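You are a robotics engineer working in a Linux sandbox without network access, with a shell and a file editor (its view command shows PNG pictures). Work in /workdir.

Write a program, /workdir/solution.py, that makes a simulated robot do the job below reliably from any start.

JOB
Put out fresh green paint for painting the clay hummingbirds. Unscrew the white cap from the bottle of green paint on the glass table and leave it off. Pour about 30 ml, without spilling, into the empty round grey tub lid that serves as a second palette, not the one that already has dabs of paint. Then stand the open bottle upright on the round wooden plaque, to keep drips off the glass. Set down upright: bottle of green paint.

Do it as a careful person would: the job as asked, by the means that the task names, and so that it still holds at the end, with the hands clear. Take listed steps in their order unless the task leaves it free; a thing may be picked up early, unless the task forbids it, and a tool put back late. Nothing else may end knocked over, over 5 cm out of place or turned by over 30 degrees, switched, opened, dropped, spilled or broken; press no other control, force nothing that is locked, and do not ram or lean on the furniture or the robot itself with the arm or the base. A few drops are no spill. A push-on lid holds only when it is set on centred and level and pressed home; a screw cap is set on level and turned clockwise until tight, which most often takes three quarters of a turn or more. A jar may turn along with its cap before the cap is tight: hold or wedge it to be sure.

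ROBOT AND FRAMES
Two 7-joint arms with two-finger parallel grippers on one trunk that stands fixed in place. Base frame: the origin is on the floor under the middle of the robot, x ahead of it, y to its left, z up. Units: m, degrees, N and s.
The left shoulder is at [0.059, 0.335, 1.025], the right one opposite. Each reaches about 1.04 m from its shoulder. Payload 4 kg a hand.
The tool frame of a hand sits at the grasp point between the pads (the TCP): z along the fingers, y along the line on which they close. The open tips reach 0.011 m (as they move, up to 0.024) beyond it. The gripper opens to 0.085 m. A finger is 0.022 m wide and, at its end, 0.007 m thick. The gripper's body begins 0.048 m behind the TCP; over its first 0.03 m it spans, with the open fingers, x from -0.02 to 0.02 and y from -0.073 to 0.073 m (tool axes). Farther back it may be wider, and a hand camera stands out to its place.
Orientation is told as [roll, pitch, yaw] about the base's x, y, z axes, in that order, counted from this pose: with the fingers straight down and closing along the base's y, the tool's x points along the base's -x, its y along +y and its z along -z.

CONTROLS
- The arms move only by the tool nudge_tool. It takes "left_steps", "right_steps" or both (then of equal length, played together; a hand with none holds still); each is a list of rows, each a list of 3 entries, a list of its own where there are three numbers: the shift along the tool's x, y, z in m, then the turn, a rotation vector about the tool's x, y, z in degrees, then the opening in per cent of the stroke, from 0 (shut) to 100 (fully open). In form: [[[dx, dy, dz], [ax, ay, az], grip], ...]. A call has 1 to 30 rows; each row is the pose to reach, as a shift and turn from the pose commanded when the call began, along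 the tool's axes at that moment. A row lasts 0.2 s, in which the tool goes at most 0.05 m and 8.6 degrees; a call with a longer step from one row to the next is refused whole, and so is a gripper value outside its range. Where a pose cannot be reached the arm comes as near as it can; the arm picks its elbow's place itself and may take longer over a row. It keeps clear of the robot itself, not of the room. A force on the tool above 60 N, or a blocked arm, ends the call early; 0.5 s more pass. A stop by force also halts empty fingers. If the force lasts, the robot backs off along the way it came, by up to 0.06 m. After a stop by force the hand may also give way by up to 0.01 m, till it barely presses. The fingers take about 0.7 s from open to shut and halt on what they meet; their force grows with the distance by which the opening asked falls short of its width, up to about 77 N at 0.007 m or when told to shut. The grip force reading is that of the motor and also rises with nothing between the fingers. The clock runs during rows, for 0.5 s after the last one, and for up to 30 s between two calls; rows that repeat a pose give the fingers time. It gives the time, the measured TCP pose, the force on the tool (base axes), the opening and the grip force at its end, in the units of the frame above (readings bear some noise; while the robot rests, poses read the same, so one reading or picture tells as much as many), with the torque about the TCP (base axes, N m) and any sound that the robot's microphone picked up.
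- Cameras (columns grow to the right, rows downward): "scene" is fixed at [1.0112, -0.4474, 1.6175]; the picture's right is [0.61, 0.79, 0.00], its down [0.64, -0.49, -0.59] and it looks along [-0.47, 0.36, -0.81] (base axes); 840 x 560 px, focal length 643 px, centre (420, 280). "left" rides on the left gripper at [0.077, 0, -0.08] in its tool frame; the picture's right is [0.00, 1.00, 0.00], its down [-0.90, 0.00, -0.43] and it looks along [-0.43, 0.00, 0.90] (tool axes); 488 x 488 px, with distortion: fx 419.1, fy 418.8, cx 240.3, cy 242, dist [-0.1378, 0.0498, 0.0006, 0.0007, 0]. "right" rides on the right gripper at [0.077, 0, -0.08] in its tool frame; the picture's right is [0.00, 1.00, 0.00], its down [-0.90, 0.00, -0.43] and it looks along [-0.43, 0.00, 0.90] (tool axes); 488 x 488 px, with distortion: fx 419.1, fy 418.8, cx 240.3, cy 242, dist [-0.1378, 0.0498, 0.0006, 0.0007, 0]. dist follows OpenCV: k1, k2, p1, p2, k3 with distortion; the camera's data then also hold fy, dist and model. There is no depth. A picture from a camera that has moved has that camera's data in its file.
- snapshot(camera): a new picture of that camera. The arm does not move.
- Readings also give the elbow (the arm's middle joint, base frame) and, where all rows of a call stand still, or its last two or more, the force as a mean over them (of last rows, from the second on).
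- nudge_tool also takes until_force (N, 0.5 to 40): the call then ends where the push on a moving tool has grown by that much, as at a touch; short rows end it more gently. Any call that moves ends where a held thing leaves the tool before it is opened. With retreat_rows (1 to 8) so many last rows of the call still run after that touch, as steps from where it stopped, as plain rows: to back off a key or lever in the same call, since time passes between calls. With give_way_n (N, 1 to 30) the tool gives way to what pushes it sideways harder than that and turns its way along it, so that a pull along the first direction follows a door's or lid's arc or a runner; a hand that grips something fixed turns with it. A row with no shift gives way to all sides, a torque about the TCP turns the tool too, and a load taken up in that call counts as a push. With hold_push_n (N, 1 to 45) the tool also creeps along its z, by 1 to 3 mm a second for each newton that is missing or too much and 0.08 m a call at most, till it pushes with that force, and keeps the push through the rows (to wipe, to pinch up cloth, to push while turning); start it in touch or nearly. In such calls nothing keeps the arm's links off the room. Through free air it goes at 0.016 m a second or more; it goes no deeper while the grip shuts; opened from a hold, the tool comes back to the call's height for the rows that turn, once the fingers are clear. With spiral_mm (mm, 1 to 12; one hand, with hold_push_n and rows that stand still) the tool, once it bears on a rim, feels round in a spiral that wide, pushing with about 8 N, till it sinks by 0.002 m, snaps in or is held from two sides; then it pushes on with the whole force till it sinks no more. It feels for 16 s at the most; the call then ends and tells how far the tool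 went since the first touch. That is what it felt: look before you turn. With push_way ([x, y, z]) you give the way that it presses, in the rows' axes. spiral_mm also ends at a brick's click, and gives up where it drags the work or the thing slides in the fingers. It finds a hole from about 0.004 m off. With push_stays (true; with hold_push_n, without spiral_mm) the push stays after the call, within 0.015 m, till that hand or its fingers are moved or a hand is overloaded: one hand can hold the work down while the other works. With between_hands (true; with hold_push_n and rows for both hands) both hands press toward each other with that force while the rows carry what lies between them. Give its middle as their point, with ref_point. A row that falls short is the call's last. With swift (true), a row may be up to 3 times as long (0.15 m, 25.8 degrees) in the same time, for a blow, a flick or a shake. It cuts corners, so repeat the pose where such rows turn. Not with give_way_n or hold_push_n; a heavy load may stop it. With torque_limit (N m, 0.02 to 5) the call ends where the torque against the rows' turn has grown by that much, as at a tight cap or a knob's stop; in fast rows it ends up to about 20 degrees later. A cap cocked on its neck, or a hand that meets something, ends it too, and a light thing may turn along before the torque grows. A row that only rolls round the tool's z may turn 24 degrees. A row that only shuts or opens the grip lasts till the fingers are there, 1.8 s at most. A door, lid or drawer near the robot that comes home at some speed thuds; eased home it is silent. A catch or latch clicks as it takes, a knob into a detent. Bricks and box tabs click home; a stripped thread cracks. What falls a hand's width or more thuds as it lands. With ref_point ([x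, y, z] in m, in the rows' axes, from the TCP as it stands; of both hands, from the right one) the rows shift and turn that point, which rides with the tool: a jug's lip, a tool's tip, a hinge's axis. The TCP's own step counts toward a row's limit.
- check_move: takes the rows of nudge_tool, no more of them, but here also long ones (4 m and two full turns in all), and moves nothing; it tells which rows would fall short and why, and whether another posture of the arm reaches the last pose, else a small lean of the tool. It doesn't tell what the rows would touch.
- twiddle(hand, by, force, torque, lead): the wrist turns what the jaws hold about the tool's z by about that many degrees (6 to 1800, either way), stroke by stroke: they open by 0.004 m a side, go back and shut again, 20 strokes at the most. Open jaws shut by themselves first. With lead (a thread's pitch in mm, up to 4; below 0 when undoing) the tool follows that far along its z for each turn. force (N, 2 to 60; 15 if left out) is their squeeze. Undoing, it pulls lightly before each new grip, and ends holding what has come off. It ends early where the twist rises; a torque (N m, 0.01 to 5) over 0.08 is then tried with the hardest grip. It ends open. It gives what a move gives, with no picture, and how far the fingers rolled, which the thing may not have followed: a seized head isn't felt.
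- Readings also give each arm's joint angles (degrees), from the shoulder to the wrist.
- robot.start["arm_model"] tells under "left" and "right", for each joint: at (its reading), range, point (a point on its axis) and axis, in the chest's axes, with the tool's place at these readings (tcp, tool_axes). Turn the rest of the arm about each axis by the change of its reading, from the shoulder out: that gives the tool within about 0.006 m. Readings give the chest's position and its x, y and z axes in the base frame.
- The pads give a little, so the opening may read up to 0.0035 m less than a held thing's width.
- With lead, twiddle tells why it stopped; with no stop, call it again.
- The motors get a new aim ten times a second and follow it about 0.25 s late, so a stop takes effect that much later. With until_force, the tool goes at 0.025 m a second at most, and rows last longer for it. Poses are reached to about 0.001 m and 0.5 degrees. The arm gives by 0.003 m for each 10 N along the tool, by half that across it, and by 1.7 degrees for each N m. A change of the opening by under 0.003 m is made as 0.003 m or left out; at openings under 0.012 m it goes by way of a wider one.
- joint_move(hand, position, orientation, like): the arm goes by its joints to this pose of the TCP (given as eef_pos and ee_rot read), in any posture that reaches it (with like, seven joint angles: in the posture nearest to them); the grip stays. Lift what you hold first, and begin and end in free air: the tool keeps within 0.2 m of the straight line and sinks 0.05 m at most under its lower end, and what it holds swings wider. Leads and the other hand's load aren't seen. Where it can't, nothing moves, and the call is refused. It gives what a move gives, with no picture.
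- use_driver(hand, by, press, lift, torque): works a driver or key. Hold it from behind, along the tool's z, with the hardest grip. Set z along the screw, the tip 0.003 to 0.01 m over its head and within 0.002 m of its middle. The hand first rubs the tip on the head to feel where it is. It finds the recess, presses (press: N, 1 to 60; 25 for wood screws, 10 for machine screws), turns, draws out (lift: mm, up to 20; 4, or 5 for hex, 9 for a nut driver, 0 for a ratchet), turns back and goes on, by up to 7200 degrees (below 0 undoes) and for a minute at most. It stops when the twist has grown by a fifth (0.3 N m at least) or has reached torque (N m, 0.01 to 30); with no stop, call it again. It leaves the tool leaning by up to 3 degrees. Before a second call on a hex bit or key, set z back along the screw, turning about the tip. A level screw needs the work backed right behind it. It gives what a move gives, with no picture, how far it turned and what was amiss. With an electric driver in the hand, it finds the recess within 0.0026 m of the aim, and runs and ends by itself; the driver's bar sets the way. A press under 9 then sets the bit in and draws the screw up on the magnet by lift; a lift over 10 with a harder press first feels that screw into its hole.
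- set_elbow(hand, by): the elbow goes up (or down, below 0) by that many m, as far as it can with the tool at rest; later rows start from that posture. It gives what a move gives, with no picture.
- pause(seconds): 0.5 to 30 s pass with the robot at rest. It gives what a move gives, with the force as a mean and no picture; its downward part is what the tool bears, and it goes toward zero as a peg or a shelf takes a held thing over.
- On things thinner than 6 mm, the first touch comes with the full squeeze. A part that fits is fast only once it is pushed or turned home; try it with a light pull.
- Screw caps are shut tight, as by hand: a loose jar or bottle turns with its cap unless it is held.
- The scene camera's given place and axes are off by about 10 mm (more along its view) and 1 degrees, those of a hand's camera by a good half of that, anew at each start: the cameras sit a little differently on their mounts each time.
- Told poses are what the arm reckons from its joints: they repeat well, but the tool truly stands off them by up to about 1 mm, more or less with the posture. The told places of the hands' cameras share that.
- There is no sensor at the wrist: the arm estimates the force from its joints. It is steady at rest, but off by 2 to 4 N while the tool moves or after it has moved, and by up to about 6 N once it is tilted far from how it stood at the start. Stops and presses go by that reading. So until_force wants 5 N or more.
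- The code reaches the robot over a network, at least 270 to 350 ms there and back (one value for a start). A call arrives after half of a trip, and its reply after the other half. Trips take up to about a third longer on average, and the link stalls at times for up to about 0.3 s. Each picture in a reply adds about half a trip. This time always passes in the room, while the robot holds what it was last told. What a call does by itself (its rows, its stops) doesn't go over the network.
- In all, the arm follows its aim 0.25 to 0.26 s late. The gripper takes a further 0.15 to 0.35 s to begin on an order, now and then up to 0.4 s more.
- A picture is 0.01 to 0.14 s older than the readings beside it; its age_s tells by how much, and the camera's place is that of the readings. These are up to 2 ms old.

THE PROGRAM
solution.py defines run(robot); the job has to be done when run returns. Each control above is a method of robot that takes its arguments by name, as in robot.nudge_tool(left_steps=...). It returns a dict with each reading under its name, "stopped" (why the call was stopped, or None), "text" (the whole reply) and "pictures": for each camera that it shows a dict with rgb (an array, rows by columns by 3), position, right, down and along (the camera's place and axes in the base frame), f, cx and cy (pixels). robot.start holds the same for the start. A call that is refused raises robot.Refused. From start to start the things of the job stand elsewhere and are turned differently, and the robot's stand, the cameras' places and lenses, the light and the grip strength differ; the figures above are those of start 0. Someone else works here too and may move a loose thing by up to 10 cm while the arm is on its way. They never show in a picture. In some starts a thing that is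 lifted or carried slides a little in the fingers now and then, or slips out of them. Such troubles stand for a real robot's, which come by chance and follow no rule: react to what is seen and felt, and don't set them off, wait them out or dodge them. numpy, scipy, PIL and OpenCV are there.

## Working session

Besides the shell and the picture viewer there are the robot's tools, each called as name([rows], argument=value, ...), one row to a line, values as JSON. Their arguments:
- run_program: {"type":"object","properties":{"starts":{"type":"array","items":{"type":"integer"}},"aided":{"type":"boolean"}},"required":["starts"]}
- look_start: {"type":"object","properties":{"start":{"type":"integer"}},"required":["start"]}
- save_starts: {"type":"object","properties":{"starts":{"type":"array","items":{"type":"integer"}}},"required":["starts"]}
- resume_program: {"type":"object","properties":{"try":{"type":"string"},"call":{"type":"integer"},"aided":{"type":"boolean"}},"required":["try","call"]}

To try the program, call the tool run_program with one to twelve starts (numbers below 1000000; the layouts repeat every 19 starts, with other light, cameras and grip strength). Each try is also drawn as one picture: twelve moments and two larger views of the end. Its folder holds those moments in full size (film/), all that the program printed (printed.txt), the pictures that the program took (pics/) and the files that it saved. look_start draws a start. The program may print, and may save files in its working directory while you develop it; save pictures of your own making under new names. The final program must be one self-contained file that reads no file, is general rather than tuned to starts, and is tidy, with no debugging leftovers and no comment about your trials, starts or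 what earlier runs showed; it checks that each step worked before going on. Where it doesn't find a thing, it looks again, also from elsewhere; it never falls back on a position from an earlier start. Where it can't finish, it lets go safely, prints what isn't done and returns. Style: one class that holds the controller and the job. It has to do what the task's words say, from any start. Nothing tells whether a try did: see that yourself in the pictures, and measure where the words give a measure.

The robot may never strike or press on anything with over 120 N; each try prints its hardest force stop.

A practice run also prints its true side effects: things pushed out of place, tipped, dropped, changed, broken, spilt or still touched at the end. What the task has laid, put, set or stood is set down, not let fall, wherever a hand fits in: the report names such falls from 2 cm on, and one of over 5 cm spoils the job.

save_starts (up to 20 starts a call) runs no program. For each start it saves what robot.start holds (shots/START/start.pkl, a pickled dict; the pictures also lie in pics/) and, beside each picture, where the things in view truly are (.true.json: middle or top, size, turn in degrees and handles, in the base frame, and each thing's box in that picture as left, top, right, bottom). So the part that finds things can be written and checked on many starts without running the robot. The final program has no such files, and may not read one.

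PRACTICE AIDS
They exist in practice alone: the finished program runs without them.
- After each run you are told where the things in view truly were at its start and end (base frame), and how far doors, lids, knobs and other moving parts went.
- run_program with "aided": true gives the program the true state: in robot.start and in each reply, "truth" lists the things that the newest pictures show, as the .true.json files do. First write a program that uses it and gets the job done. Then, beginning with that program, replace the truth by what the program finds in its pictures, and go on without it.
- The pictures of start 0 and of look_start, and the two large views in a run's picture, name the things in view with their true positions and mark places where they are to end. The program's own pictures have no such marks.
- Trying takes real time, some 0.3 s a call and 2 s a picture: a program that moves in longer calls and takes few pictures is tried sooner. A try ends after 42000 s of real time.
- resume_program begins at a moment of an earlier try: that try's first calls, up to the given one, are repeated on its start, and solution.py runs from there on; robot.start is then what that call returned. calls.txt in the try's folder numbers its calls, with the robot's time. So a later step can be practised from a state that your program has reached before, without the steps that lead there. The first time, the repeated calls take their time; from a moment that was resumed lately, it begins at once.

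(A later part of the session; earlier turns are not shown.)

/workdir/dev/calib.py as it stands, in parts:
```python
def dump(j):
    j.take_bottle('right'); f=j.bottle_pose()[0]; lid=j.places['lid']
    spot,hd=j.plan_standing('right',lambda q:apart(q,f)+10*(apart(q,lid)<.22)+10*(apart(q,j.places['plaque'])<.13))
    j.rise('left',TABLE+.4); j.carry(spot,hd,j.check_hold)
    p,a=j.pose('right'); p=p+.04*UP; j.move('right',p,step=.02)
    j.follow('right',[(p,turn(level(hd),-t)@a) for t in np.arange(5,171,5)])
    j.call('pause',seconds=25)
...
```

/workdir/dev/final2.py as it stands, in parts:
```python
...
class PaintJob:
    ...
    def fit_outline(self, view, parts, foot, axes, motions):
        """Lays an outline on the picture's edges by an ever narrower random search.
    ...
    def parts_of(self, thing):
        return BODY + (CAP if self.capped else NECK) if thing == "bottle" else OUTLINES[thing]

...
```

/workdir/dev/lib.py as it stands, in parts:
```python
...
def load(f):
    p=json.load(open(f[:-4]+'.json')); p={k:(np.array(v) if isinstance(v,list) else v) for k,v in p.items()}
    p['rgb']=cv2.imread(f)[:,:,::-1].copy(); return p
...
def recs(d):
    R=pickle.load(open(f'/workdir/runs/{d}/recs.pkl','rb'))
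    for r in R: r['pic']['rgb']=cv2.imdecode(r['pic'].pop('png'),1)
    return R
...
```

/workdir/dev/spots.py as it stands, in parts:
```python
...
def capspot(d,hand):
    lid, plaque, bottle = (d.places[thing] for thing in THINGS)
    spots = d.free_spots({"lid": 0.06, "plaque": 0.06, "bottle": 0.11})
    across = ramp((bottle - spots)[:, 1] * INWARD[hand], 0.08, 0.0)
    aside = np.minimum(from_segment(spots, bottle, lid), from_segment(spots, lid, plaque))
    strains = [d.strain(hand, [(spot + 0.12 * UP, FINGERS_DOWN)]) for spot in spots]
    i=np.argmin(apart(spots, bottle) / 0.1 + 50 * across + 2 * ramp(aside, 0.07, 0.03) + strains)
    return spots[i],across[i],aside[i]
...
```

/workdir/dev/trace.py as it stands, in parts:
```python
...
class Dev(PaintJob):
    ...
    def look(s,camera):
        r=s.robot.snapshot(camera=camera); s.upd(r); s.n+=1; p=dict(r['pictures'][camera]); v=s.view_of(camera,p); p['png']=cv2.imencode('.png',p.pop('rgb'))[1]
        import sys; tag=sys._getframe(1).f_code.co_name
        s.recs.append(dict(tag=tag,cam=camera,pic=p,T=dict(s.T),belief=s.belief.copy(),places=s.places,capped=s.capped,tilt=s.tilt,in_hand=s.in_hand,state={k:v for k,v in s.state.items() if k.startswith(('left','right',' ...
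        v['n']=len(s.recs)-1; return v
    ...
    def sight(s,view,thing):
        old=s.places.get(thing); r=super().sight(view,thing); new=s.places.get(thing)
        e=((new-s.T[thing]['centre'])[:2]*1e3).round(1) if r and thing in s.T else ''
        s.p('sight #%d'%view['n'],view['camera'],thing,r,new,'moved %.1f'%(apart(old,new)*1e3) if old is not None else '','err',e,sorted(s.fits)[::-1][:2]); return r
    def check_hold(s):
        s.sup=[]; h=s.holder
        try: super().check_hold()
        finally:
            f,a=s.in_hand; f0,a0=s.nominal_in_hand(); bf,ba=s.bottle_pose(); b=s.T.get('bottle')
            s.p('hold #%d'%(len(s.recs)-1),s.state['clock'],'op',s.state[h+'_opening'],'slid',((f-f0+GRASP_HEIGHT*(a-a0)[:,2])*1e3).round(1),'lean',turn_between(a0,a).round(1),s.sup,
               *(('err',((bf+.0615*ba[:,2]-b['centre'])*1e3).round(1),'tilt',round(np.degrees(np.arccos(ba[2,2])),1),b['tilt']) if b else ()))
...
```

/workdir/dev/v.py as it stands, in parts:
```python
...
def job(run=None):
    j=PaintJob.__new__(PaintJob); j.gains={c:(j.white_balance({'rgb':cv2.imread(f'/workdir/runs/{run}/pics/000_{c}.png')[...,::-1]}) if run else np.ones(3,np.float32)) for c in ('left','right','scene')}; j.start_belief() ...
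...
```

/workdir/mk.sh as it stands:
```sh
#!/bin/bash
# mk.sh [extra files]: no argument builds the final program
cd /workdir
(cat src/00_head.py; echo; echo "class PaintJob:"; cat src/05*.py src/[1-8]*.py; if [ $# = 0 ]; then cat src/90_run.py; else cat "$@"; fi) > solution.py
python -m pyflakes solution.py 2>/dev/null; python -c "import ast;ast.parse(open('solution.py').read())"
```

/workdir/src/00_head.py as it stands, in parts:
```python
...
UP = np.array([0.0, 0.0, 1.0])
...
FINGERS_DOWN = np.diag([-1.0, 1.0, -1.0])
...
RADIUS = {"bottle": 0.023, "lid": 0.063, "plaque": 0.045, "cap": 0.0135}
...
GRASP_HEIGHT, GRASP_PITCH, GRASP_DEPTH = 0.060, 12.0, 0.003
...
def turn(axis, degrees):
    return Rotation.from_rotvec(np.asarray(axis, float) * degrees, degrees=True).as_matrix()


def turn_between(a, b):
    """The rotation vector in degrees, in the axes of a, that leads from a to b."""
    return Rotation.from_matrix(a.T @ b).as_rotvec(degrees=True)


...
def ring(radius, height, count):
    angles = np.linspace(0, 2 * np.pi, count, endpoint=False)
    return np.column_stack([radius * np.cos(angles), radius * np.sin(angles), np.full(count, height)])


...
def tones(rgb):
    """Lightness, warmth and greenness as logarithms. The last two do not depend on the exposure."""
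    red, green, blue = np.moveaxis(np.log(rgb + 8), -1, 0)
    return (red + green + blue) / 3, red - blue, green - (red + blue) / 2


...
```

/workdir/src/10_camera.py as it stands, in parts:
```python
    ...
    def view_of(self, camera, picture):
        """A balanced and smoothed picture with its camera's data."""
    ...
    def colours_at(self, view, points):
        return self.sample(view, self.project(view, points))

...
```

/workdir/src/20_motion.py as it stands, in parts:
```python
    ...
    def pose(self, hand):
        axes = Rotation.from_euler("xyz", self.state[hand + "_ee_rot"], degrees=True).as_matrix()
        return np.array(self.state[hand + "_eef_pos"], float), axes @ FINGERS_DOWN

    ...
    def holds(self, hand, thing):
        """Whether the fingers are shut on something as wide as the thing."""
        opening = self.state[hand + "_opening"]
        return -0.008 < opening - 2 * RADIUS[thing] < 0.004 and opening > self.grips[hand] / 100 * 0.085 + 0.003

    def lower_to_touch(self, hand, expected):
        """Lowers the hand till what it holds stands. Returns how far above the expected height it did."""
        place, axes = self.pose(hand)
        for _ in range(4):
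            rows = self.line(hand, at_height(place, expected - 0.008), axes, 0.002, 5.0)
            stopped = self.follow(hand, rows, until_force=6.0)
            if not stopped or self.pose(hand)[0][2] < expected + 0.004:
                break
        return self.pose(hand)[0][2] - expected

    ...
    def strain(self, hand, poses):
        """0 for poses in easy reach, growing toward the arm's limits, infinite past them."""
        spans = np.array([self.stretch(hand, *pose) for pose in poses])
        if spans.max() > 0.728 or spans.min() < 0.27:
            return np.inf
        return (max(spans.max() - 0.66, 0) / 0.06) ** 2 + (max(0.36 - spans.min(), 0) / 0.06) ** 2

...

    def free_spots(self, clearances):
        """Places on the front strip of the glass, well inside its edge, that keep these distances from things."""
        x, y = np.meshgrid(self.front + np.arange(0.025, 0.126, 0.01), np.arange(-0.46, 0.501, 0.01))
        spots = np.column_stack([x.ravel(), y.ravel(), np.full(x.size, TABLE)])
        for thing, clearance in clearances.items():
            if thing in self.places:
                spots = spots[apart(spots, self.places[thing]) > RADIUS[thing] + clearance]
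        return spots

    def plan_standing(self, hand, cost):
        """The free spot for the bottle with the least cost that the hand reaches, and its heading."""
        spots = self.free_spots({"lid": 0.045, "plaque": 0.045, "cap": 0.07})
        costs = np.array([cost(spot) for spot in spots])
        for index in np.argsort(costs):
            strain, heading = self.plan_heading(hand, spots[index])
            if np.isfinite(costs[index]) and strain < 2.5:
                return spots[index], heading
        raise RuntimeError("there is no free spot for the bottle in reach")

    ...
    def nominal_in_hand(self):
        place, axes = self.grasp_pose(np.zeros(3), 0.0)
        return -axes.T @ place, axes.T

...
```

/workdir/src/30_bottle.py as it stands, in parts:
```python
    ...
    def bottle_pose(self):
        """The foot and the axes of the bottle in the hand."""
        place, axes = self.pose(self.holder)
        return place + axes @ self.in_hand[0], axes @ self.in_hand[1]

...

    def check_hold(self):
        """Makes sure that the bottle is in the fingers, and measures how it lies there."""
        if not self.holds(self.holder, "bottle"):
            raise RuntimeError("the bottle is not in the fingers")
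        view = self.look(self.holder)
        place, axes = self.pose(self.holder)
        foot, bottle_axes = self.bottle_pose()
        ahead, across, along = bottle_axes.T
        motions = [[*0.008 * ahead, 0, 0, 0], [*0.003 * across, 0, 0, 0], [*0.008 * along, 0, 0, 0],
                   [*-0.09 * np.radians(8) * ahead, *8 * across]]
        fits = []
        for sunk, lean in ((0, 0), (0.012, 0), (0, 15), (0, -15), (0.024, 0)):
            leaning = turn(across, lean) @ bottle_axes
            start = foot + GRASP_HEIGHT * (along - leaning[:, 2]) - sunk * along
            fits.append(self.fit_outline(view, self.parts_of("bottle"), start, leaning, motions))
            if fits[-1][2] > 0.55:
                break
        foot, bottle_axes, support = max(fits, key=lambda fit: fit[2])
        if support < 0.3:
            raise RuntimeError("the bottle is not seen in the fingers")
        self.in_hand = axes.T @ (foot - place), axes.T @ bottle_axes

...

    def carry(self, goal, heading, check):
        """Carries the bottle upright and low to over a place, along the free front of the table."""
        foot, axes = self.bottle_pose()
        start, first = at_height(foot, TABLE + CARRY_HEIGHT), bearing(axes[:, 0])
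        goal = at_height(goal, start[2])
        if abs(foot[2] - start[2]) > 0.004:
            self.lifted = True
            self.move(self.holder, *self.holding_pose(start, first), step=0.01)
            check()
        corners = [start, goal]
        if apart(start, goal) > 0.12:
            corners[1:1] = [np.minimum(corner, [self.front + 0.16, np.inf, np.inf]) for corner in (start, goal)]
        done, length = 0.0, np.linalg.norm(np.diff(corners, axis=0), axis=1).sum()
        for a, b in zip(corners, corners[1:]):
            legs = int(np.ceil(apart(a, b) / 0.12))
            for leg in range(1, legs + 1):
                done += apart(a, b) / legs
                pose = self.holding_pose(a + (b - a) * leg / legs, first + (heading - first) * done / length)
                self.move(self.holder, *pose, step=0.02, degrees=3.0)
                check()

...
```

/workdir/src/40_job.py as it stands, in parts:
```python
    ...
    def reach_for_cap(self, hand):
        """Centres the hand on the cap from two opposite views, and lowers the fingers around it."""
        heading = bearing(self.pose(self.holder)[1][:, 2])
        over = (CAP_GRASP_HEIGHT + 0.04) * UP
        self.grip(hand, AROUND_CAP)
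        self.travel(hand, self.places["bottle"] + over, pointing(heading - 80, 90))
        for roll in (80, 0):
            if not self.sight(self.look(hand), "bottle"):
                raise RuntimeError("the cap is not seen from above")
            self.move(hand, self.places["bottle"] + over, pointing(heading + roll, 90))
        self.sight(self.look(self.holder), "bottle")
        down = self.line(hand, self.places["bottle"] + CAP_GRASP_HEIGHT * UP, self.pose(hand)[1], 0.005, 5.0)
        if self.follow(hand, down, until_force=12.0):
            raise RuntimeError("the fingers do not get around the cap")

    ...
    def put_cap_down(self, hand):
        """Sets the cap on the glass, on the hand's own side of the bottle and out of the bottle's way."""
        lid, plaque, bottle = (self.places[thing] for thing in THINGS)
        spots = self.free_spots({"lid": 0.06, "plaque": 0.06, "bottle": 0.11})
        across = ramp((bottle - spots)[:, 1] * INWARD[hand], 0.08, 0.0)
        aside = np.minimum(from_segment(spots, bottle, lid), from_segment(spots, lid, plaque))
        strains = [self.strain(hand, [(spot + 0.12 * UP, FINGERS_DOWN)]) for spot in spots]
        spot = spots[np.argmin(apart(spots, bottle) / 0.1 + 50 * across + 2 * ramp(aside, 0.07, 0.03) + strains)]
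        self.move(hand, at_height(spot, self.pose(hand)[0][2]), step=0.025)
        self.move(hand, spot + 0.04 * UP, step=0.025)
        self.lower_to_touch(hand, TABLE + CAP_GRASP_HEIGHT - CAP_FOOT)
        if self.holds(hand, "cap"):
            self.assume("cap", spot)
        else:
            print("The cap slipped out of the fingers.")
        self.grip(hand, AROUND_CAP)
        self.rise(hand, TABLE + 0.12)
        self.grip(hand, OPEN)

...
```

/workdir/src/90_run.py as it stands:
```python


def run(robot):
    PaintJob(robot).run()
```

```bash
cd /workdir/dev; cat > h2.py <<'EOF'
# dataset of in-hand pictures with a reference pose (the next record's in_hand)
from v import *
D=[]
for d in sorted(glob.glob('/workdir/runs/02[2-9]*/recs.pkl')):
    run=d.split('/')[-2]; R=pickle.load(open(d,'rb')); j=job(run)
    for i,r in enumerate(R[:-1]):
        if r['tag']=='check_hold' and R[i+1]['in_hand'] is not None:
            ref=R[i+1]['in_hand']
            if run=='028_start72' and 49<=i<=57: ref=R[49]['in_hand']
            D.append(dict(run=run,i=i,r=r,ref=ref,gains=j.gains))
pickle.dump(D,open('/tmp/holds.pkl','wb')); print(len(D))
EOF
python h2.py
```

```text
951
```

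```bash
cd /workdir/dev; cat > h3.py <<'EOF'
from v import *
import sys
from multiprocessing import Pool
cv2.setNumThreads(1)
D=pickle.load(open('/tmp/holds.pkl','rb'))
def setup(d):
    j=job(); j.gains=d['gains']; r=d['r']; j.belief=r['belief']; j.capped=r['capped']; j.state=r['state']
    p=dict(r['pic']); p['rgb']=cv2.imdecode(p['png'],1); return j,j.view_of(r['cam'],p),j.pose(r['cam'])
def greens(j,view,foot,axes):
    rings=[(0.0226,0.088),(0.0195,0.0945),(0.0122,0.1044)]+([(0.0139,h) for h in (0.112,0.122)] if j.capped else [(0.0105,h) for h in (0.11,0.12)])
    out=[]
    for r,h in rings:
        pts=ring(r,h,24)[8:17]
        out.append(tones(j.colours_at(view,foot+pts@axes.T))[2])
    return np.array(out)
if __name__=='__main__':
    for capped in (True,False):
        G=[]
        for d in D:
            if d['r']['capped']!=capped: continue
            j,v,(pl,ax)=setup(d); f,a=d['ref']; G.append(greens(j,v,pl+ax@f,ax@a))
        G=np.array(G); print(capped,len(G))
        for k in range(5): print(k,np.nanpercentile(G[:,k],(0,1,5,25,50,75,95,99,100)).round(3),np.isnan(G[:,k]).mean())
EOF
python h3.py
```

```text
True 130
0 [0.01  0.016 0.034 0.161 0.193 0.206 0.216 0.221 0.274] 0.0
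1 [0.089 0.093 0.106 0.187 0.196 0.205 0.498 0.761 0.858] 0.0
2 [-0.009  0.001  0.005  0.012  0.018  0.025  0.044  0.31   0.351] 0.0
3 [-0.011 -0.007 -0.003  0.009  0.018  0.023  0.03   0.189  0.691] 0.0
4 [-0.011 -0.005  0.     0.013  0.023  0.058  0.522  0.963  1.118] 0.0
False 821
0 [-0.006  0.012  0.036  0.158  0.19   0.204  0.219  0.277  0.415] 0.004060089321965083
1 [0.044 0.07  0.104 0.177 0.193 0.206 0.633 0.899 1.116] 0.0
2 [-0.007  0.001  0.006  0.016  0.028  0.037  0.059  0.189  0.469] 0.0
3 [-0.002  0.047  0.105  0.164  0.194  0.21   0.404  0.846  0.994] 0.0
4 [0.002 0.053 0.105 0.159 0.191 0.208 0.272 0.536 0.702] 0.0
```

```bash
cd /workdir/dev; cat > h4.py <<'EOF'
from h3 import *
WANT={True:np.array([1,1,0,0,0],bool)[:,None],False:np.array([1,1,0,1,1],bool)[:,None]}
def agree(j,v,f,a):
    g=greens(j,v,f,a); return float(np.mean((g>0.08)==WANT[j.capped]))
def err(f,a,rf,ra):
    return np.linalg.norm((f+.123*a[:,2])-(rf+.123*ra[:,2]))*1e3, np.degrees(np.arccos(np.clip(a[:,2]@ra[:,2],-1,1)))
def one(k):
    d=D[k]; j,v,(pl,ax)=setup(d); rf,ra=pl+ax@d['ref'][0],ax@d['ref'][1]
    out=[]
    for sunk,lean in ((0,0),(.006,-5),(.012,-10),(0,15),(0,-15),(.024,0),(-.012,0),(0,25)):
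        ahead,across,along=ra.T
        motions = [[*0.008 * ahead, 0, 0, 0], [*0.003 * across, 0, 0, 0], [*0.008 * along, 0, 0, 0],[*-0.09 * np.radians(8) * ahead, *8 * across]]
        le=turn(across,-lean)@ra; st=rf+GRASP_HEIGHT*(along-le[:,2])+sunk*along
        f,a,s=j.fit_outline(v,j.parts_of('bottle'),st,le,motions)
        out.append((s,agree(j,v,f,a),*err(f,a,rf,ra)))
    return k,np.array(out)
if __name__=='__main__':
    rng=np.random.default_rng(0)
    K=[k for k,d in enumerate(D) if (d['run']=='028_start72' and d['i']>35 and d['i']<58) or (d['run']=='022_start72' and d['i']>30 and d['i']<60) or d['run']=='029_start77' or rng.random()<.12]
    t=time.time()
    with Pool(2) as p: res=p.map(one,K)
    pickle.dump(res,open('/tmp/h4.pkl','wb')); print(len(K),time.time()-t)
    A=np.array([r for _,r in res]); good=(A[...,2]<3)&(A[...,3]<5); bad=(A[...,2]>6)|(A[...,3]>9)
    print('good by start',good.mean(0).round(2)); print('bad by start',bad.mean(0).round(2))
    for n,m in (('good',good),('bad',bad)):
        print(n,m.sum()); 
        for nm,x in (('sup',A[...,0]),('agree',A[...,1]),('prod',A[...,0]*A[...,1])): print('  ',nm,np.percentile(x[m],(0,1,5,50,95,99,100)).round(2))
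EOF
python h4.py
```

```text
122 72.2579276561737
good by start [0.99 0.98 0.75 0.98 0.88 0.81 0.98 0.6 ]
bad by start [0.   0.01 0.24 0.01 0.11 0.17 0.   0.39]
good 850
   sup [0.38 0.4  0.44 0.59 0.71 0.74 0.76]
   agree [0.84 0.84 0.87 0.96 1.   1.   1.  ]
   prod [0.34 0.37 0.39 0.56 0.7  0.73 0.76]
bad 114
   sup [0.09 0.11 0.15 0.27 0.46 0.5  0.51]
   agree [0.09 0.12 0.2  0.38 0.89 0.98 0.98]
   prod [0.03 0.03 0.05 0.11 0.27 0.42 0.49]
```

```bash
cd /workdir/dev; cat > h5.py <<'EOF'
from h3 import *
res=pickle.load(open('/tmp/h4.pkl','rb'))
np.set_printoptions(suppress=True,linewidth=200)
for k,A in res:
    p=A[:,0]*A[:,1]; bad=(A[:,2]>6)|(A[:,3]>9)
    b=p.argmax()
    if (bad&(p>.25)).any() or A[b,2]>3 or A[b,3]>5: print(D[k]['run'],D[k]['i'],'best',b,'\n',A.T.round(2))
EOF
python h5.py
```

```text
022_start72 41 best 6 
 [[ 0.43  0.44  0.26  0.45  0.28  0.27  0.45  0.29]
 [ 0.96  0.96  0.31  0.96  0.31  0.29  0.96  0.96]
 [ 0.1   0.03 19.77  0.06 19.83 19.62  0.03  2.48]
 [ 0.04  0.01  6.54  0.02  6.67  7.12  0.03 10.46]]
026_start103 9 best 0 
 [[ 0.64  0.62  0.63  0.62  0.51  0.53  0.63  0.36]
 [ 0.96  0.96  0.96  0.96  0.96  0.93  0.96  0.2 ]
 [ 0.03  0.01  0.01  0.01 16.04  1.83  0.02 27.77]
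 [ 0.02  0.02  0.    0.01  9.15  3.38  0.02 23.95]]
026_start108 10 best 0 
 [[ 0.62  0.61  0.61  0.62  0.62  0.62  0.62  0.3 ]
 [ 0.98  0.98  0.98  0.98  0.98  0.98  0.98  0.87]
 [ 0.03  0.01  0.04  0.03  0.05  0.03  0.02 11.31]
 [ 0.01  0.01  0.06  0.06  0.05  0.02  0.01  6.7 ]]
027_start66 33 best 3 
 [[0.44 0.55 0.36 0.55 0.54 0.55 0.55 0.45]
 [0.91 0.89 0.8  0.89 0.89 0.89 0.89 0.91]
 [0.31 0.02 6.07 0.   0.03 0.02 0.01 0.31]
 [1.67 0.01 6.61 0.   0.03 0.   0.01 1.69]]
028_start72 45 best 7 
 [[  0.41   0.39   0.4    0.4    0.33   0.24   0.41   0.41]
 [  0.96   0.96   0.42   0.96   0.8    0.58   0.96   0.96]
 [  0.01   0.03  39.84   0.02  57.73 105.     0.01   0.03]
 [  0.01   0.02  19.64   0.02  14.09  32.89   0.     0.  ]]
028_start72 47 best 6 
 [[ 0.44  0.43  0.28  0.41  0.36  0.36  0.44  0.44]
 [ 0.93  0.93  0.58  0.93  0.76  0.71  0.93  0.93]
 [ 0.01  0.01 43.29  0.26 53.14 52.57  0.    0.01]
 [ 0.02  0.02 17.89  0.31 11.49 12.3   0.    0.02]]
028_start72 54 best 4 
 [[0.61 0.6  0.6  0.6  0.61 0.61 0.61 0.43]
 [1.   1.   1.   1.   1.   1.   1.   0.98]
 [3.04 3.03 3.03 3.03 3.04 3.02 3.03 4.37]
 [0.38 0.42 0.42 0.42 0.41 0.43 0.42 7.52]]
028_start72 55 best 2 
 [[ 0.6   0.6   0.61  0.39  0.6   0.6   0.6   0.59]
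 [ 1.    1.    1.    0.98  1.    1.    1.    1.  ]
 [ 2.46  2.47  2.47  5.03  2.46  2.46  2.46  2.5 ]
 [ 0.42  0.39  0.44 12.78  0.42  0.38  0.39  0.34]]
028_start72 56 best 3 
 [[ 0.61  0.61  0.6   0.61  0.61  0.61  0.24  0.36]
 [ 1.    1.    1.    1.    1.    1.    0.84  0.98]
 [ 2.76  2.76  2.8   2.75  2.75  2.76  5.89  8.99]
 [ 0.57  0.56  0.37  0.56  0.55  0.56  4.31 23.46]]
028_start72 57 best 2 
 [[ 0.61  0.6   0.61  0.6   0.6   0.61  0.61  0.43]
 [ 1.    1.    1.    1.    1.    1.    1.    0.98]
 [ 2.55  2.55  2.54  2.56  2.55  2.54  2.55  5.76]
 [ 0.66  0.66  0.66  0.66  0.65  0.69  0.66 14.22]]
029_start103 49 best 1 
 [[ 0.65  0.65  0.44  0.65  0.65  0.65  0.65  0.51]
 [ 0.87  0.87  0.58  0.87  0.87  0.87  0.87  0.91]
 [ 0.06  0.06  8.05  0.07  0.04  0.05  0.06  2.19]
 [ 0.02  0.04 19.59  0.05  0.14  0.04  0.03  0.76]]
```

```bash
cd /workdir; cp -r src /tmp/src_before_hold; python - <<'EOF'
p='src/30_bottle.py'; s=open(p).read()
a=s.index('    def check_hold(self):'); b=s.index('    def carry(')
s=s[:a]+'''    def colours_agree(self, view, foot, axes):
        """The share of the held bottle's near side that is green, or white, where this pose would have it."""
        top = (RADIUS["cap"], False) if self.capped else (0.0105, True)
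        bands = {0.088: (0.0226, True), 0.0945: (0.0195, True), 0.1044: (0.0122, False), 0.111: top, 0.121: top}
        shares = []
        for height, (radius, green) in bands.items():
            colours = self.colours_at(view, foot + ring(radius, height, 24)[8:17] @ axes.T)
            shares.append(np.mean((tones(colours)[2] > 0.08) == green))
        return np.mean(shares)

    def check_hold(self):
        """Makes sure that the bottle is in the fingers and measures how it lies there. Returns whether it could."""
        if not self.holds(self.holder, "bottle"):
            raise RuntimeError("the bottle is not in the fingers")
        view = self.look(self.holder)
        place, axes = self.pose(self.holder)
        foot, bottle_axes = self.bottle_pose()
        ahead, across, along = bottle_axes.T
        motions = [[*0.008 * ahead, 0, 0, 0], [*0.003 * across, 0, 0, 0], [*0.008 * along, 0, 0, 0],
                   [*-0.09 * np.radians(8) * ahead, *8 * across]]
        seen, to_beat = False, 0.27
        for sunk, lean in ((0, 0), (0.010, -8), (0, 10), (0.022, -16), (0.022, 0)):
            leaning = turn(across, lean) @ bottle_axes
            start = foot + GRASP_HEIGHT * (along - leaning[:, 2]) - sunk * along
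            fitted, fitted_axes, support = self.fit_outline(view, self.parts_of("bottle"), start, leaning, motions)
            score = support * self.colours_agree(view, fitted, fitted_axes)
            if score > to_beat:
                self.in_hand = axes.T @ (fitted - place), axes.T @ fitted_axes
                seen, to_beat = True, score + 0.04
            if score > 0.52:
                break
        return seen

    def check_firm_hold(self, slack=1.0):
        if not self.check_hold():
            raise RuntimeError("the bottle is not seen in the fingers")
        foot, axes = self.in_hand
        proper_foot, proper_axes = self.nominal_in_hand()
        slid = np.linalg.norm(foot - proper_foot + GRASP_HEIGHT * (axes - proper_axes)[:, 2])
        if slid > 0.014 * slack or np.linalg.norm(turn_between(axes, proper_axes)) > 12 * slack:
            raise RuntimeError("the bottle has slid in the fingers")

'''+s[b:]
s=s.replace('''        self.sight(self.look(hand), "bottle")
        self.check_hold()
''','''        self.sight(self.look(hand), "bottle")
        self.check_firm_hold()
''')
open(p,'w').write(s)

p='src/20_motion.py'; s=open(p).read()
s=s.replace('''    def free_spots(self, clearances):
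        """Places on the front strip of the glass, well inside its edge, that keep these distances from things."""
        x, y = np.meshgrid(self.front + np.arange(0.025, 0.126, 0.01), np.arange(-0.46, 0.501, 0.01))''','''    def free_spots(self, radius, clearances):
        """Places for a round thing on the front strip of the glass, well inside its edge and clear of others."""
        x, y = np.meshgrid(self.front + np.arange(radius, 0.126, 0.01), np.arange(-0.46, 0.501, 0.01))''')
s=s.replace('self.free_spots({"lid": 0.045,','self.free_spots(RADIUS["bottle"], {"lid": 0.045,')
open(p,'w').write(s)
p='src/40_job.py'; s=open(p).read()
s=s.replace('self.free_spots({"lid": 0.06,','self.free_spots(RADIUS["cap"], {"lid": 0.06,')
open(p,'w').write(s)
p='dev/spots.py'; s=open(p).read()
s=s.replace('d.free_spots({"lid": 0.06,','d.free_spots(RADIUS["cap"], {"lid": 0.06,')
open(p,'w').write(s)
p='dev/trace.py'; s=open(p).read()
s=s.replace('try: super().check_hold()','try: return super().check_hold()')
s=s.replace('''    def lower_to_touch(s''','''    def colours_agree(s,*a):
        r=super().colours_agree(*a); s.sup[-1]=round(float(s.sup[-1]*r),2); return r
    def lower_to_touch(s''')
open(p,'w').write(s)
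EOF
cd dev; python spots.py
```

```text
0 front 0.638 lid [0.67 0.29] b [0.64 0.09] 0.0 -> [0.643 0.093] wrist 0.663 | cap [0.742 0.19 ] across 0.0 aside 0.069 wrist 0.713 high 0.725
1 front 0.686 lid [0.9  0.04] b [ 0.73 -0.22] inf -> [0.709 0.17 ] wrist 0.696 | cap [0.7  0.31] across 0.0 aside 0.140 wrist 0.654 high 0.667
2 front 0.69 lid [0.8 0.2] b [ 0.69 -0.13] inf -> [0.713 0.13 ] wrist 0.711 | cap [0.703 0.29 ] across 0.0 aside 0.127 wrist 0.659 high 0.672
3 front 0.638 lid [ 0.84 -0.07] b [0.67 0.14] 0.0 -> [0.672 0.145] wrist 0.671 | cap [0.672 0.28 ] across 0.0 aside 0.135 wrist 0.631 high 0.645
4 front 0.638 lid [0.76 0.34] b [0.87 0.04] inf -> [0.661 0.12 ] wrist 0.671 | cap [0.652 0.27 ] across 0.0 aside 0.068 wrist 0.616 high 0.629
5 front 0.638 lid [0.76 0.25] b [ 0.67 -0.03] inf -> [0.661 0.08 ] wrist 0.683 | cap [0.652 0.32 ] across 0.0 aside 0.128 wrist 0.611 high 0.624
6 front 0.69 lid [0.8  0.06] b [ 0.8  -0.06] inf -> [0.713 0.18 ] wrist 0.699 | cap [0.703 0.32 ] across 0.0 aside 0.140 wrist 0.659 high 0.672
7 front 0.69 lid [0.81 0.17] b [0.7  0.05] inf -> [0.713 0.23 ] wrist 0.692 | cap [0.703 0.37 ] across 0.0 aside 0.140 wrist 0.663 high 0.675
8 front 0.638 lid [0.78 0.31] b [ 0.73 -0.01] inf -> [0.661 0.09 ] wrist 0.681 | cap [0.652 0.23 ] across 0.0 aside 0.075 wrist 0.621 high 0.634
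9 front 0.638 lid [ 0.79 -0.04] b [0.68 0.09] 0.4 -> [0.68  0.092] wrist 0.696 | cap [0.682 0.23 ] across 0.0 aside 0.138 wrist 0.648 high 0.661
10 front 0.638 lid [0.81 0.03] b [ 0.63 -0.02] 0.4 -> [ 0.633 -0.015] wrist 0.700 | cap [0.652 0.12 ] across 0.0 aside 0.126 wrist 0.646 high 0.659
11 front 0.586 lid [0.73 0.27] b [0.64 0.04] 0.0 -> [0.635 0.04 ] wrist 0.669 | cap [0.599 0.17 ] across 0.0 aside 0.084 wrist 0.577 high 0.591
12 front 0.69 lid [0.92 0.01] b [ 0.86 -0.25] inf -> [0.713 0.18 ] wrist 0.699 | cap [0.703 0.32 ] across 0.0 aside 0.140 wrist 0.659 high 0.672
13 front 0.642 lid [0.68 0.31] b [0.83 0.02] inf -> [0.665 0.12 ] wrist 0.673 | cap [0.666 0.43 ] across 0.0 aside 0.125 wrist 0.631 high 0.645
14 front 0.642 lid [0.7  0.33] b [ 0.74 -0.1 ] inf -> [0.665 0.09 ] wrist 0.682 | cap [0.656 0.45 ] across 0.0 aside 0.124 wrist 0.623 high 0.637
15 front 0.69 lid [0.79 0.24] b [ 0.85 -0.1 ] inf -> [0.713 0.16 ] wrist 0.705 | cap [0.703 0.33 ] across 0.0 aside 0.126 wrist 0.660 high 0.673
16 front 0.638 lid [0.77 0.22] b [ 0.81 -0.  ] inf -> [0.661 0.1  ] wrist 0.675 | cap [0.652 0.25 ] across 0.0 aside 0.109 wrist 0.615 high 0.629
17 front 0.638 lid [ 0.67 -0.03] b [ 0.66 -0.22] inf -> [0.661 0.08 ] wrist 0.680 | cap [0.692 0.21 ] across 0.0 aside 0.134 wrist 0.658 high 0.671
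18 front 0.638 lid [0.76 0.29] b [0.68 0.12] 0.1 -> [0.675 0.122] wrist 0.683 | cap [0.652 0.34 ] across 0.0 aside 0.124 wrist 0.612 high 0.626
```

```bash
cd /workdir; python - <<'EOF'
p='src/40_job.py'; s=open(p).read()
s=s.replace("strains = [self.strain(hand, [(spot + 0.12 * UP, FINGERS_DOWN)]) for spot in spots]","strains = [3 * self.strain(hand, [(spot + 0.16 * UP, FINGERS_DOWN)]) for spot in spots]")
open(p,'w').write(s)
p='dev/spots.py'; s=open(p).read()
s=s.replace("strains = [d.strain(hand, [(spot + 0.12 * UP,","strains = [3*d.strain(hand, [(spot + 0.16 * UP,")
open(p,'w').write(s)
EOF
cd dev; python spots.py; cat > h6.py <<'EOF'
# replay check_hold as built, in sequence, on saved pictures
from h3 import *
import itertools
def one(run):
    out=[]; cur=None
    for d in [d for d in D if d['run']==run]:
        j,v,(pl,ax)=setup(d); j.holder=d['r']['cam']; j.holds=lambda *a:True; j.look=lambda c:v
        prev=d['r']['in_hand']; nom=j.nominal_in_hand()
        j.in_hand=prev if cur is None or np.allclose(prev[0],nom[0]) else cur
        t=time.process_time(); ok=j.check_hold(); t=time.process_time()-t; cur=j.in_hand
        f,a=cur; rf,ra=d['ref']
        out.append((ok,np.linalg.norm((f+.123*a[:,2])-(rf+.123*ra[:,2]))*1e3, np.degrees(np.arccos(np.clip(a[:,2]@ra[:,2],-1,1))),t))
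    o=np.array(out); return '%s n %d unseen %d max mouth %.1f mm lean %.1f time %.2f/%.2f'%(run,len(o),(o[:,0]==0).sum(),o[:,1].max(),o[:,2].max(),o[:,3].mean(),o[:,3].max())
if __name__=='__main__':
    with Pool(2) as p:
        for l in p.imap(one,sorted({d['run'] for d in D})): print(l,flush=True)
EOF
python h6.py
```

```text
0 front 0.638 lid [0.67 0.29] b [0.64 0.09] 0.0 -> [0.643 0.093] wrist 0.663 | cap [0.652 0.42 ] across 0.0 aside 0.127 wrist 0.616 high 0.630
1 front 0.686 lid [0.9  0.04] b [ 0.73 -0.22] inf -> [0.709 0.17 ] wrist 0.696 | cap [0.7  0.31] across 0.0 aside 0.140 wrist 0.654 high 0.667
2 front 0.69 lid [0.8 0.2] b [ 0.69 -0.13] inf -> [0.713 0.13 ] wrist 0.711 | cap [0.703 0.29 ] across 0.0 aside 0.127 wrist 0.659 high 0.672
3 front 0.638 lid [ 0.84 -0.07] b [0.67 0.14] 0.0 -> [0.672 0.145] wrist 0.671 | cap [0.672 0.28 ] across 0.0 aside 0.135 wrist 0.631 high 0.645
4 front 0.638 lid [0.76 0.34] b [0.87 0.04] inf -> [0.661 0.12 ] wrist 0.671 | cap [0.652 0.27 ] across 0.0 aside 0.068 wrist 0.616 high 0.629
5 front 0.638 lid [0.76 0.25] b [ 0.67 -0.03] inf -> [0.661 0.08 ] wrist 0.683 | cap [0.652 0.32 ] across 0.0 aside 0.128 wrist 0.611 high 0.624
6 front 0.69 lid [0.8  0.06] b [ 0.8  -0.06] inf -> [0.713 0.18 ] wrist 0.699 | cap [0.703 0.32 ] across 0.0 aside 0.140 wrist 0.659 high 0.672
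7 front 0.69 lid [0.81 0.17] b [0.7  0.05] inf -> [0.713 0.23 ] wrist 0.692 | cap [0.703 0.37 ] across 0.0 aside 0.140 wrist 0.663 high 0.675
8 front 0.638 lid [0.78 0.31] b [ 0.73 -0.01] inf -> [0.661 0.09 ] wrist 0.681 | cap [0.652 0.23 ] across 0.0 aside 0.075 wrist 0.621 high 0.634
9 front 0.638 lid [ 0.79 -0.04] b [0.68 0.09] 0.4 -> [0.68  0.092] wrist 0.696 | cap [0.682 0.23 ] across 0.0 aside 0.138 wrist 0.648 high 0.661
10 front 0.638 lid [0.81 0.03] b [ 0.63 -0.02] 0.4 -> [ 0.633 -0.015] wrist 0.700 | cap [0.652 0.12 ] across 0.0 aside 0.126 wrist 0.646 high 0.659
11 front 0.586 lid [0.73 0.27] b [0.64 0.04] 0.0 -> [0.635 0.04 ] wrist 0.669 | cap [0.599 0.17 ] across 0.0 aside 0.084 wrist 0.577 high 0.591
12 front 0.69 lid [0.92 0.01] b [ 0.86 -0.25] inf -> [0.713 0.18 ] wrist 0.699 | cap [0.703 0.32 ] across 0.0 aside 0.140 wrist 0.659 high 0.672
13 front 0.642 lid [0.68 0.31] b [0.83 0.02] inf -> [0.665 0.12 ] wrist 0.673 | cap [0.666 0.43 ] across 0.0 aside 0.125 wrist 0.631 high 0.645
14 front 0.642 lid [0.7  0.33] b [ 0.74 -0.1 ] inf -> [0.665 0.09 ] wrist 0.682 | cap [0.656 0.45 ] across 0.0 aside 0.124 wrist 0.623 high 0.637
15 front 0.69 lid [0.79 0.24] b [ 0.85 -0.1 ] inf -> [0.713 0.16 ] wrist 0.705 | cap [0.703 0.33 ] across 0.0 aside 0.126 wrist 0.660 high 0.673
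16 front 0.638 lid [0.77 0.22] b [ 0.81 -0.  ] inf -> [0.661 0.1  ] wrist 0.675 | cap [0.652 0.25 ] across 0.0 aside 0.109 wrist 0.615 high 0.629
17 front 0.638 lid [ 0.67 -0.03] b [ 0.66 -0.22] inf -> [0.661 0.08 ] wrist 0.680 | cap [0.692 0.21 ] across 0.0 aside 0.134 wrist 0.658 high 0.671
18 front 0.638 lid [0.76 0.29] b [0.68 0.12] 0.1 -> [0.675 0.122] wrist 0.683 | cap [0.652 0.34 ] across 0.0 aside 0.124 wrist 0.612 high 0.626
022_start4711 n 29 unseen 0 max mouth 0.4 mm lean 0.4 time 0.26/0.77
022_start57 n 24 unseen 0 max mouth 0.0 mm lean 0.0 time 0.16/0.30
022_start68 n 23 unseen 0 max mouth 0.1 mm lean 0.1 time 0.26/0.72
022_start72 n 29 unseen 0 max mouth 1.4 mm lean 3.4 time 0.57/0.75
022_start76 n 26 unseen 0 max mouth 0.9 mm lean 0.7 time 0.25/0.75
022_start80 n 28 unseen 0 max mouth 0.0 mm lean 0.0 time 0.14/0.16
023_start4711 n 29 unseen 0 max mouth 0.7 mm lean 0.3 time 0.33/0.80
023_start57 n 28 unseen 0 max mouth 0.1 mm lean 0.1 time 0.17/0.72
023_start68 n 24 unseen 0 max mouth 0.0 mm lean 0.0 time 0.24/0.76
023_start72 n 27 unseen 0 max mouth 0.3 mm lean 0.3 time 0.44/0.77
023_start76 n 23 unseen 0 max mouth 0.8 mm lean 1.5 time 0.36/0.73
023_start80 n 28 unseen 0 max mouth 0.5 mm lean 0.4 time 0.17/0.78
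026_start100 n 29 unseen 0 max mouth 0.1 mm lean 0.1 time 0.16/0.18
026_start103 n 30 unseen 0 max mouth 0.4 mm lean 0.2 time 0.22/0.79
026_start108 n 33 unseen 0 max mouth 0.0 mm lean 0.0 time 0.17/0.75
026_start72 n 37 unseen 0 max mouth 0.2 mm lean 0.3 time 0.48/0.80
026_start75 n 28 unseen 0 max mouth 0.1 mm lean 0.1 time 0.22/0.81
026_start80 n 32 unseen 0 max mouth 0.0 mm lean 0.0 time 0.16/0.18
026_start97 n 35 unseen 0 max mouth 2.1 mm lean 1.5 time 0.40/0.73
027_start108 n 31 unseen 0 max mouth 0.0 mm lean 0.0 time 0.18/0.72
027_start66 n 23 unseen 0 max mouth 0.5 mm lean 0.1 time 0.54/0.78
027_start72 n 30 unseen 0 max mouth 1.3 mm lean 1.1 time 0.50/0.82
027_start76 n 27 unseen 0 max mouth 3.0 mm lean 2.6 time 0.46/0.80
027_start77 n 30 unseen 0 max mouth 0.1 mm lean 0.2 time 0.28/0.76
027_start80 n 32 unseen 0 max mouth 0.0 mm lean 0.0 time 0.14/0.17
028_start108 n 32 unseen 0 max mouth 0.0 mm lean 0.0 time 0.14/0.16
028_start72 n 35 unseen 0 max mouth 3.0 mm lean 1.0 time 0.39/0.73
028_start76 n 27 unseen 0 max mouth 0.1 mm lean 0.1 time 0.30/0.73
028_start80 n 32 unseen 0 max mouth 0.0 mm lean 0.0 time 0.13/0.15
029_start103 n 36 unseen 0 max mouth 0.2 mm lean 0.2 time 0.17/0.65
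029_start75 n 33 unseen 0 max mouth 0.0 mm lean 0.0 time 0.16/0.67
029_start77 n 6 unseen 0 max mouth 0.0 mm lean 0.0 time 0.11/0.11
029_start97 n 35 unseen 0 max mouth 0.1 mm lean 0.1 time 0.27/0.70
```

```bash
cd /workdir; ./mk.sh dev/trace.py
```

```text
(no output)
```

run_program(starts=[72,77,97,108,76,71], aided=true)

```text
start 72: the program ran to its end; ended at 689 s after 341 calls; force stops 0; side effects: none; picture: runs/030_start72/film.png
truly, at the start (base frame, m): bottle of green paint middle [0.846, -0.095, 0.801], turned 171.0 degrees; spare tub lid middle [0.792, 0.241, 0.745], turned 179.0 degrees; round wooden plaque middle [0.801, -0.277, 0.746], turned -88.0 degrees; bottle cap middle [0.846, -0.095, 0.857], turned 171.0 degrees
truly, at the end (base frame, m): bottle of green paint middle [0.678, -0.291, 0.8], turned 142.0 degrees; spare tub lid middle [0.792, 0.241, 0.745], turned 179.0 degrees; round wooden plaque middle [0.801, -0.277, 0.746], turned -88.0 degrees; bottle cap middle [0.955, -0.195, 0.857], turned -80.0 degrees; bottle cap middle [0.691, 0.31, 0.749], turned 140.0 degrees; bottle cap middle [0.958, -0.13, 0.857], turned -100.0 degrees; bottle of yellow paint middle [0.955, -0.195, 0.801], turned -80.0 degrees; bottle cap middle [1.012, -0.185, 0.857], turned -70.0 degrees; bottle of orange paint middle [0.958, -0.13, 0.801], turned -100.0 degrees; wooden stirring stick middle [0.968, 0.289, 0.814], turned 8.0 degrees; brush jar middle [0.98, 0.28, 0.797], turned 0.0 degrees; bottle of blue paint middle [1.012, -0.185, 0.801], turned -70.0 degrees
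truly, parts that move: turntable plate turns from 0 (shut) to 360 (open) degrees: -0 at the start, -0 to -0 on the way, -0 at the end; ink pad lid turns from 0 (shut) to 180 (open) degrees: -0 at the start, -0 to -0 on the way, -0 at the end
Setback in standing the bottle on the plaque: the bottle has slid in the fingers.
Setback in standing the bottle on the plaque: the bottle is not found.
Setback in finding the things: the bottle is not found.
Setback in finding the things: the bottle is not found.
Setback in finding the things: the bottle is not found.
Setback in finding the things: the bottle is not found.
Setback in standing the bottle on the plaque: the bottle is not found.
Setback in standing the bottle on the plaque: the bottle is not found.
Setback in finding the things: the bottle is not found.
Setback in finding the things: the bottle is not found.
Not done: finding the things; standing the bottle on the plaque. About 31 ml of paint are in the lid.

start 77: the program ran to its end; ended at 327 s after 162 calls; force stops 0; side effects: none; picture: runs/030_start77/film.png
truly, at the start (base frame, m): bottle of green paint middle [0.731, -0.215, 0.801], turned -50.0 degrees; spare tub lid middle [0.902, 0.04, 0.745], turned -168.0 degrees; round wooden plaque middle [0.742, -0.367, 0.746], turned 3.0 degrees; bottle cap middle [0.731, -0.215, 0.857], turned -50.0 degrees
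truly, at the end (base frame, m): bottle of green paint middle [0.74, -0.366, 0.813], turned -28.0 degrees; spare tub lid middle [0.902, 0.04, 0.745], turned -168.0 degrees; round wooden plaque middle [0.742, -0.367, 0.746], turned 3.0 degrees; bottle cap middle [0.955, -0.295, 0.857], turned -80.0 degrees; bottle cap middle [0.958, -0.23, 0.857], turned -100.0 degrees; bottle of yellow paint middle [0.955, -0.295, 0.801], turned -80.0 degrees; bottle of orange paint middle [0.958, -0.23, 0.801], turned -100.0 degrees; bottle cap middle [1.012, -0.285, 0.857], turned -70.0 degrees; bottle of blue paint middle [1.012, -0.285, 0.801], turned -70.0 degrees; turntable plate middle [1.02, -0.48, 0.787], turned to -0.0 degrees (shut 0.0, open 360.0); used-up paint tub middle [0.95, -0.605, 0.755], turned 20.0 degrees; painting turntable middle [1.02, -0.48, 0.76], turned 0.0 degrees
truly, parts that move: turntable plate turns from 0 (shut) to 360 (open) degrees: -0 at the start, -0 to -0 on the way, -0 at the end; ink pad lid turns from 0 (shut) to 180 (open) degrees: -0 at the start, -0 to -0 on the way, -0 at the end
Setback in taking the cap off: the cap is not seen from above.
Done. About 30 ml of paint are in the lid.

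start 97: the program ran to its end; ended at 280 s after 135 calls; force stops 0; side effects: none; picture: runs/030_start97/film.png
truly, at the start (base frame, m): bottle of green paint middle [0.691, -0.131, 0.801], turned 73.0 degrees; spare tub lid middle [0.797, 0.203, 0.745], turned -165.0 degrees; round wooden plaque middle [0.794, -0.351, 0.746], turned 90.0 degrees; bottle cap middle [0.691, -0.131, 0.857], turned 73.0 degrees
truly, at the end (base frame, m): bottle of green paint middle [0.794, -0.348, 0.813], turned 74.0 degrees; spare tub lid middle [0.797, 0.203, 0.745], turned -165.0 degrees; round wooden plaque middle [0.794, -0.351, 0.746], turned 90.0 degrees; bottle cap middle [0.958, -0.18, 0.857], turned -100.0 degrees; bottle cap middle [0.955, -0.245, 0.857], turned -80.0 degrees; bottle of orange paint middle [0.958, -0.18, 0.801], turned -100.0 degrees; bottle of yellow paint middle [0.955, -0.245, 0.801], turned -80.0 degrees; bottle cap middle [1.012, -0.235, 0.857], turned -70.0 degrees; bottle of blue paint middle [1.012, -0.235, 0.801], turned -70.0 degrees; turntable plate middle [1.02, -0.43, 0.787], turned to -0.0 degrees (shut 0.0, open 360.0); used-up paint tub middle [0.95, -0.555, 0.755], turned 20.0 degrees; painting turntable middle [1.02, -0.43, 0.76], turned 0.0 degrees
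truly, parts that move: turntable plate turns from 0 (shut) to 360 (open) degrees: -0 at the start, -0 to -0 on the way, -0 at the end; ink pad lid turns from 0 (shut) to 180 (open) degrees: -0 at the start, -0 to -0 on the way, -0 at the end
Done. About 30 ml of paint are in the lid.

start 108: the program ran to its end; ended at 273 s after 138 calls; force stops 0; side effects: none; picture: runs/030_start108/film.png
truly, at the start (base frame, m): bottle of green paint middle [0.829, 0.019, 0.801], turned 12.0 degrees; spare tub lid middle [0.684, 0.306, 0.745], turned -77.0 degrees; round wooden plaque middle [0.806, -0.394, 0.746], turned -127.0 degrees; bottle cap middle [0.829, 0.019, 0.857], turned 12.0 degrees; wooden stirring stick middle [0.918, 0.239, 0.814], turned 8.0 degrees
truly, at the end (base frame, m): bottle of green paint middle [0.808, -0.394, 0.813], turned -16.0 degrees; spare tub lid middle [0.684, 0.306, 0.745], turned -77.0 degrees; round wooden plaque middle [0.806, -0.394, 0.746], turned -127.0 degrees; bottle cap middle [0.908, -0.18, 0.857], turned -100.0 degrees; bottle cap middle [0.905, -0.245, 0.857], turned -80.0 degrees; bottle cap middle [0.962, -0.235, 0.857], turned -70.0 degrees; bottle of orange paint middle [0.908, -0.18, 0.801], turned -100.0 degrees; bottle of yellow paint middle [0.905, -0.245, 0.801], turned -80.0 degrees; bottle of blue paint middle [0.962, -0.235, 0.801], turned -70.0 degrees; turntable plate middle [0.97, -0.43, 0.787], turned to -0.0 degrees (shut 0.0, open 360.0); used-up paint tub middle [0.9, -0.555, 0.755], turned 20.0 degrees; painting turntable middle [0.97, -0.43, 0.76], turned 0.0 degrees
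truly, parts that move: turntable plate turns from 0 (shut) to 360 (open) degrees: -0 at the start, -0 to -0 on the way, -0 at the end; ink pad lid turns from 0 (shut) to 180 (open) degrees: -0 at the start, -0 to -0 on the way, -0 at the end
Done. About 31 ml of paint are in the lid.

start 76: the program ran to its end; ended at 292 s after 134 calls; force stops 0; side effects: none; picture: runs/030_start76/film.png
truly, at the start (base frame, m): bottle of green paint middle [0.643, 0.093, 0.801], turned -91.0 degrees; spare tub lid middle [0.668, 0.294, 0.745], turned -1.0 degrees; round wooden plaque middle [0.696, -0.409, 0.746], turned 95.0 degrees; bottle cap middle [0.643, 0.093, 0.857], turned -91.0 degrees; bottle cap middle [0.908, -0.23, 0.857], turned -100.0 degrees; bottle cap middle [0.905, -0.295, 0.857], turned -80.0 degrees
truly, at the end (base frame, m): bottle of green paint middle [0.696, -0.406, 0.813], turned -94.0 degrees; spare tub lid middle [0.668, 0.294, 0.745], turned -1.0 degrees; round wooden plaque middle [0.696, -0.409, 0.746], turned 95.0 degrees; bottle cap middle [0.908, -0.23, 0.857], turned -100.0 degrees; bottle cap middle [0.905, -0.295, 0.857], turned -80.0 degrees; bottle of orange paint middle [0.908, -0.23, 0.801], turned -100.0 degrees; bottle of yellow paint middle [0.905, -0.295, 0.801], turned -80.0 degrees; bottle cap middle [0.962, -0.285, 0.857], turned -70.0 degrees; used-up paint tub middle [0.9, -0.605, 0.755], turned 20.0 degrees; turntable plate middle [0.97, -0.48, 0.787], turned to -0.0 degrees (shut 0.0, open 360.0); bottle of blue paint middle [0.962, -0.285, 0.801], turned -70.0 degrees; painting turntable middle [0.97, -0.48, 0.76], turned 0.0 degrees
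truly, parts that move: turntable plate turns from 0 (shut) to 360 (open) degrees: -0 at the start, -0 to -0 on the way, -0 at the end; ink pad lid turns from 0 (shut) to 180 (open) degrees: -0 at the start, -0 to -0 on the way, -0 at the end
Done. About 31 ml of paint are in the lid.

start 71: the program ran to its end; ended at 279 s after 139 calls; force stops 0; side effects: none; picture: runs/030_start71/film.png
truly, at the start (base frame, m): bottle of green paint middle [0.744, -0.102, 0.801], turned -167.0 degrees; spare tub lid middle [0.7, 0.334, 0.745], turned -51.0 degrees; round wooden plaque middle [0.794, -0.383, 0.746], turned 4.0 degrees; bottle cap middle [0.744, -0.102, 0.857], turned -167.0 degrees; bottle cap middle [0.908, -0.23, 0.857], turned -100.0 degrees; bottle cap middle [0.905, -0.295, 0.857], turned -80.0 degrees
truly, at the end (base frame, m): bottle of green paint middle [0.793, -0.38, 0.813], turned -170.0 degrees; spare tub lid middle [0.7, 0.334, 0.745], turned -51.0 degrees; round wooden plaque middle [0.794, -0.383, 0.746], turned 4.0 degrees; bottle cap middle [0.905, -0.295, 0.857], turned -80.0 degrees; bottle cap middle [0.908, -0.23, 0.857], turned -100.0 degrees; bottle of yellow paint middle [0.905, -0.295, 0.801], turned -80.0 degrees; bottle of orange paint middle [0.908, -0.23, 0.801], turned -100.0 degrees; bottle cap middle [0.962, -0.285, 0.857], turned -70.0 degrees; bottle of blue paint middle [0.962, -0.285, 0.801], turned -70.0 degrees; turntable plate middle [0.97, -0.48, 0.787], turned to -0.0 degrees (shut 0.0, open 360.0); painting turntable middle [0.97, -0.48, 0.76], turned 0.0 degrees; used-up paint tub middle [0.9, -0.605, 0.755], turned 20.0 degrees
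truly, parts that move: turntable plate turns from 0 (shut) to 360 (open) degrees: -0 at the start, -0 to -0 on the way, -0 at the end; ink pad lid turns from 0 (shut) to 180 (open) degrees: -0 at the start, -0 to -0 on the way, -0 at the end
Done. About 30 ml of paint are in the lid.
```

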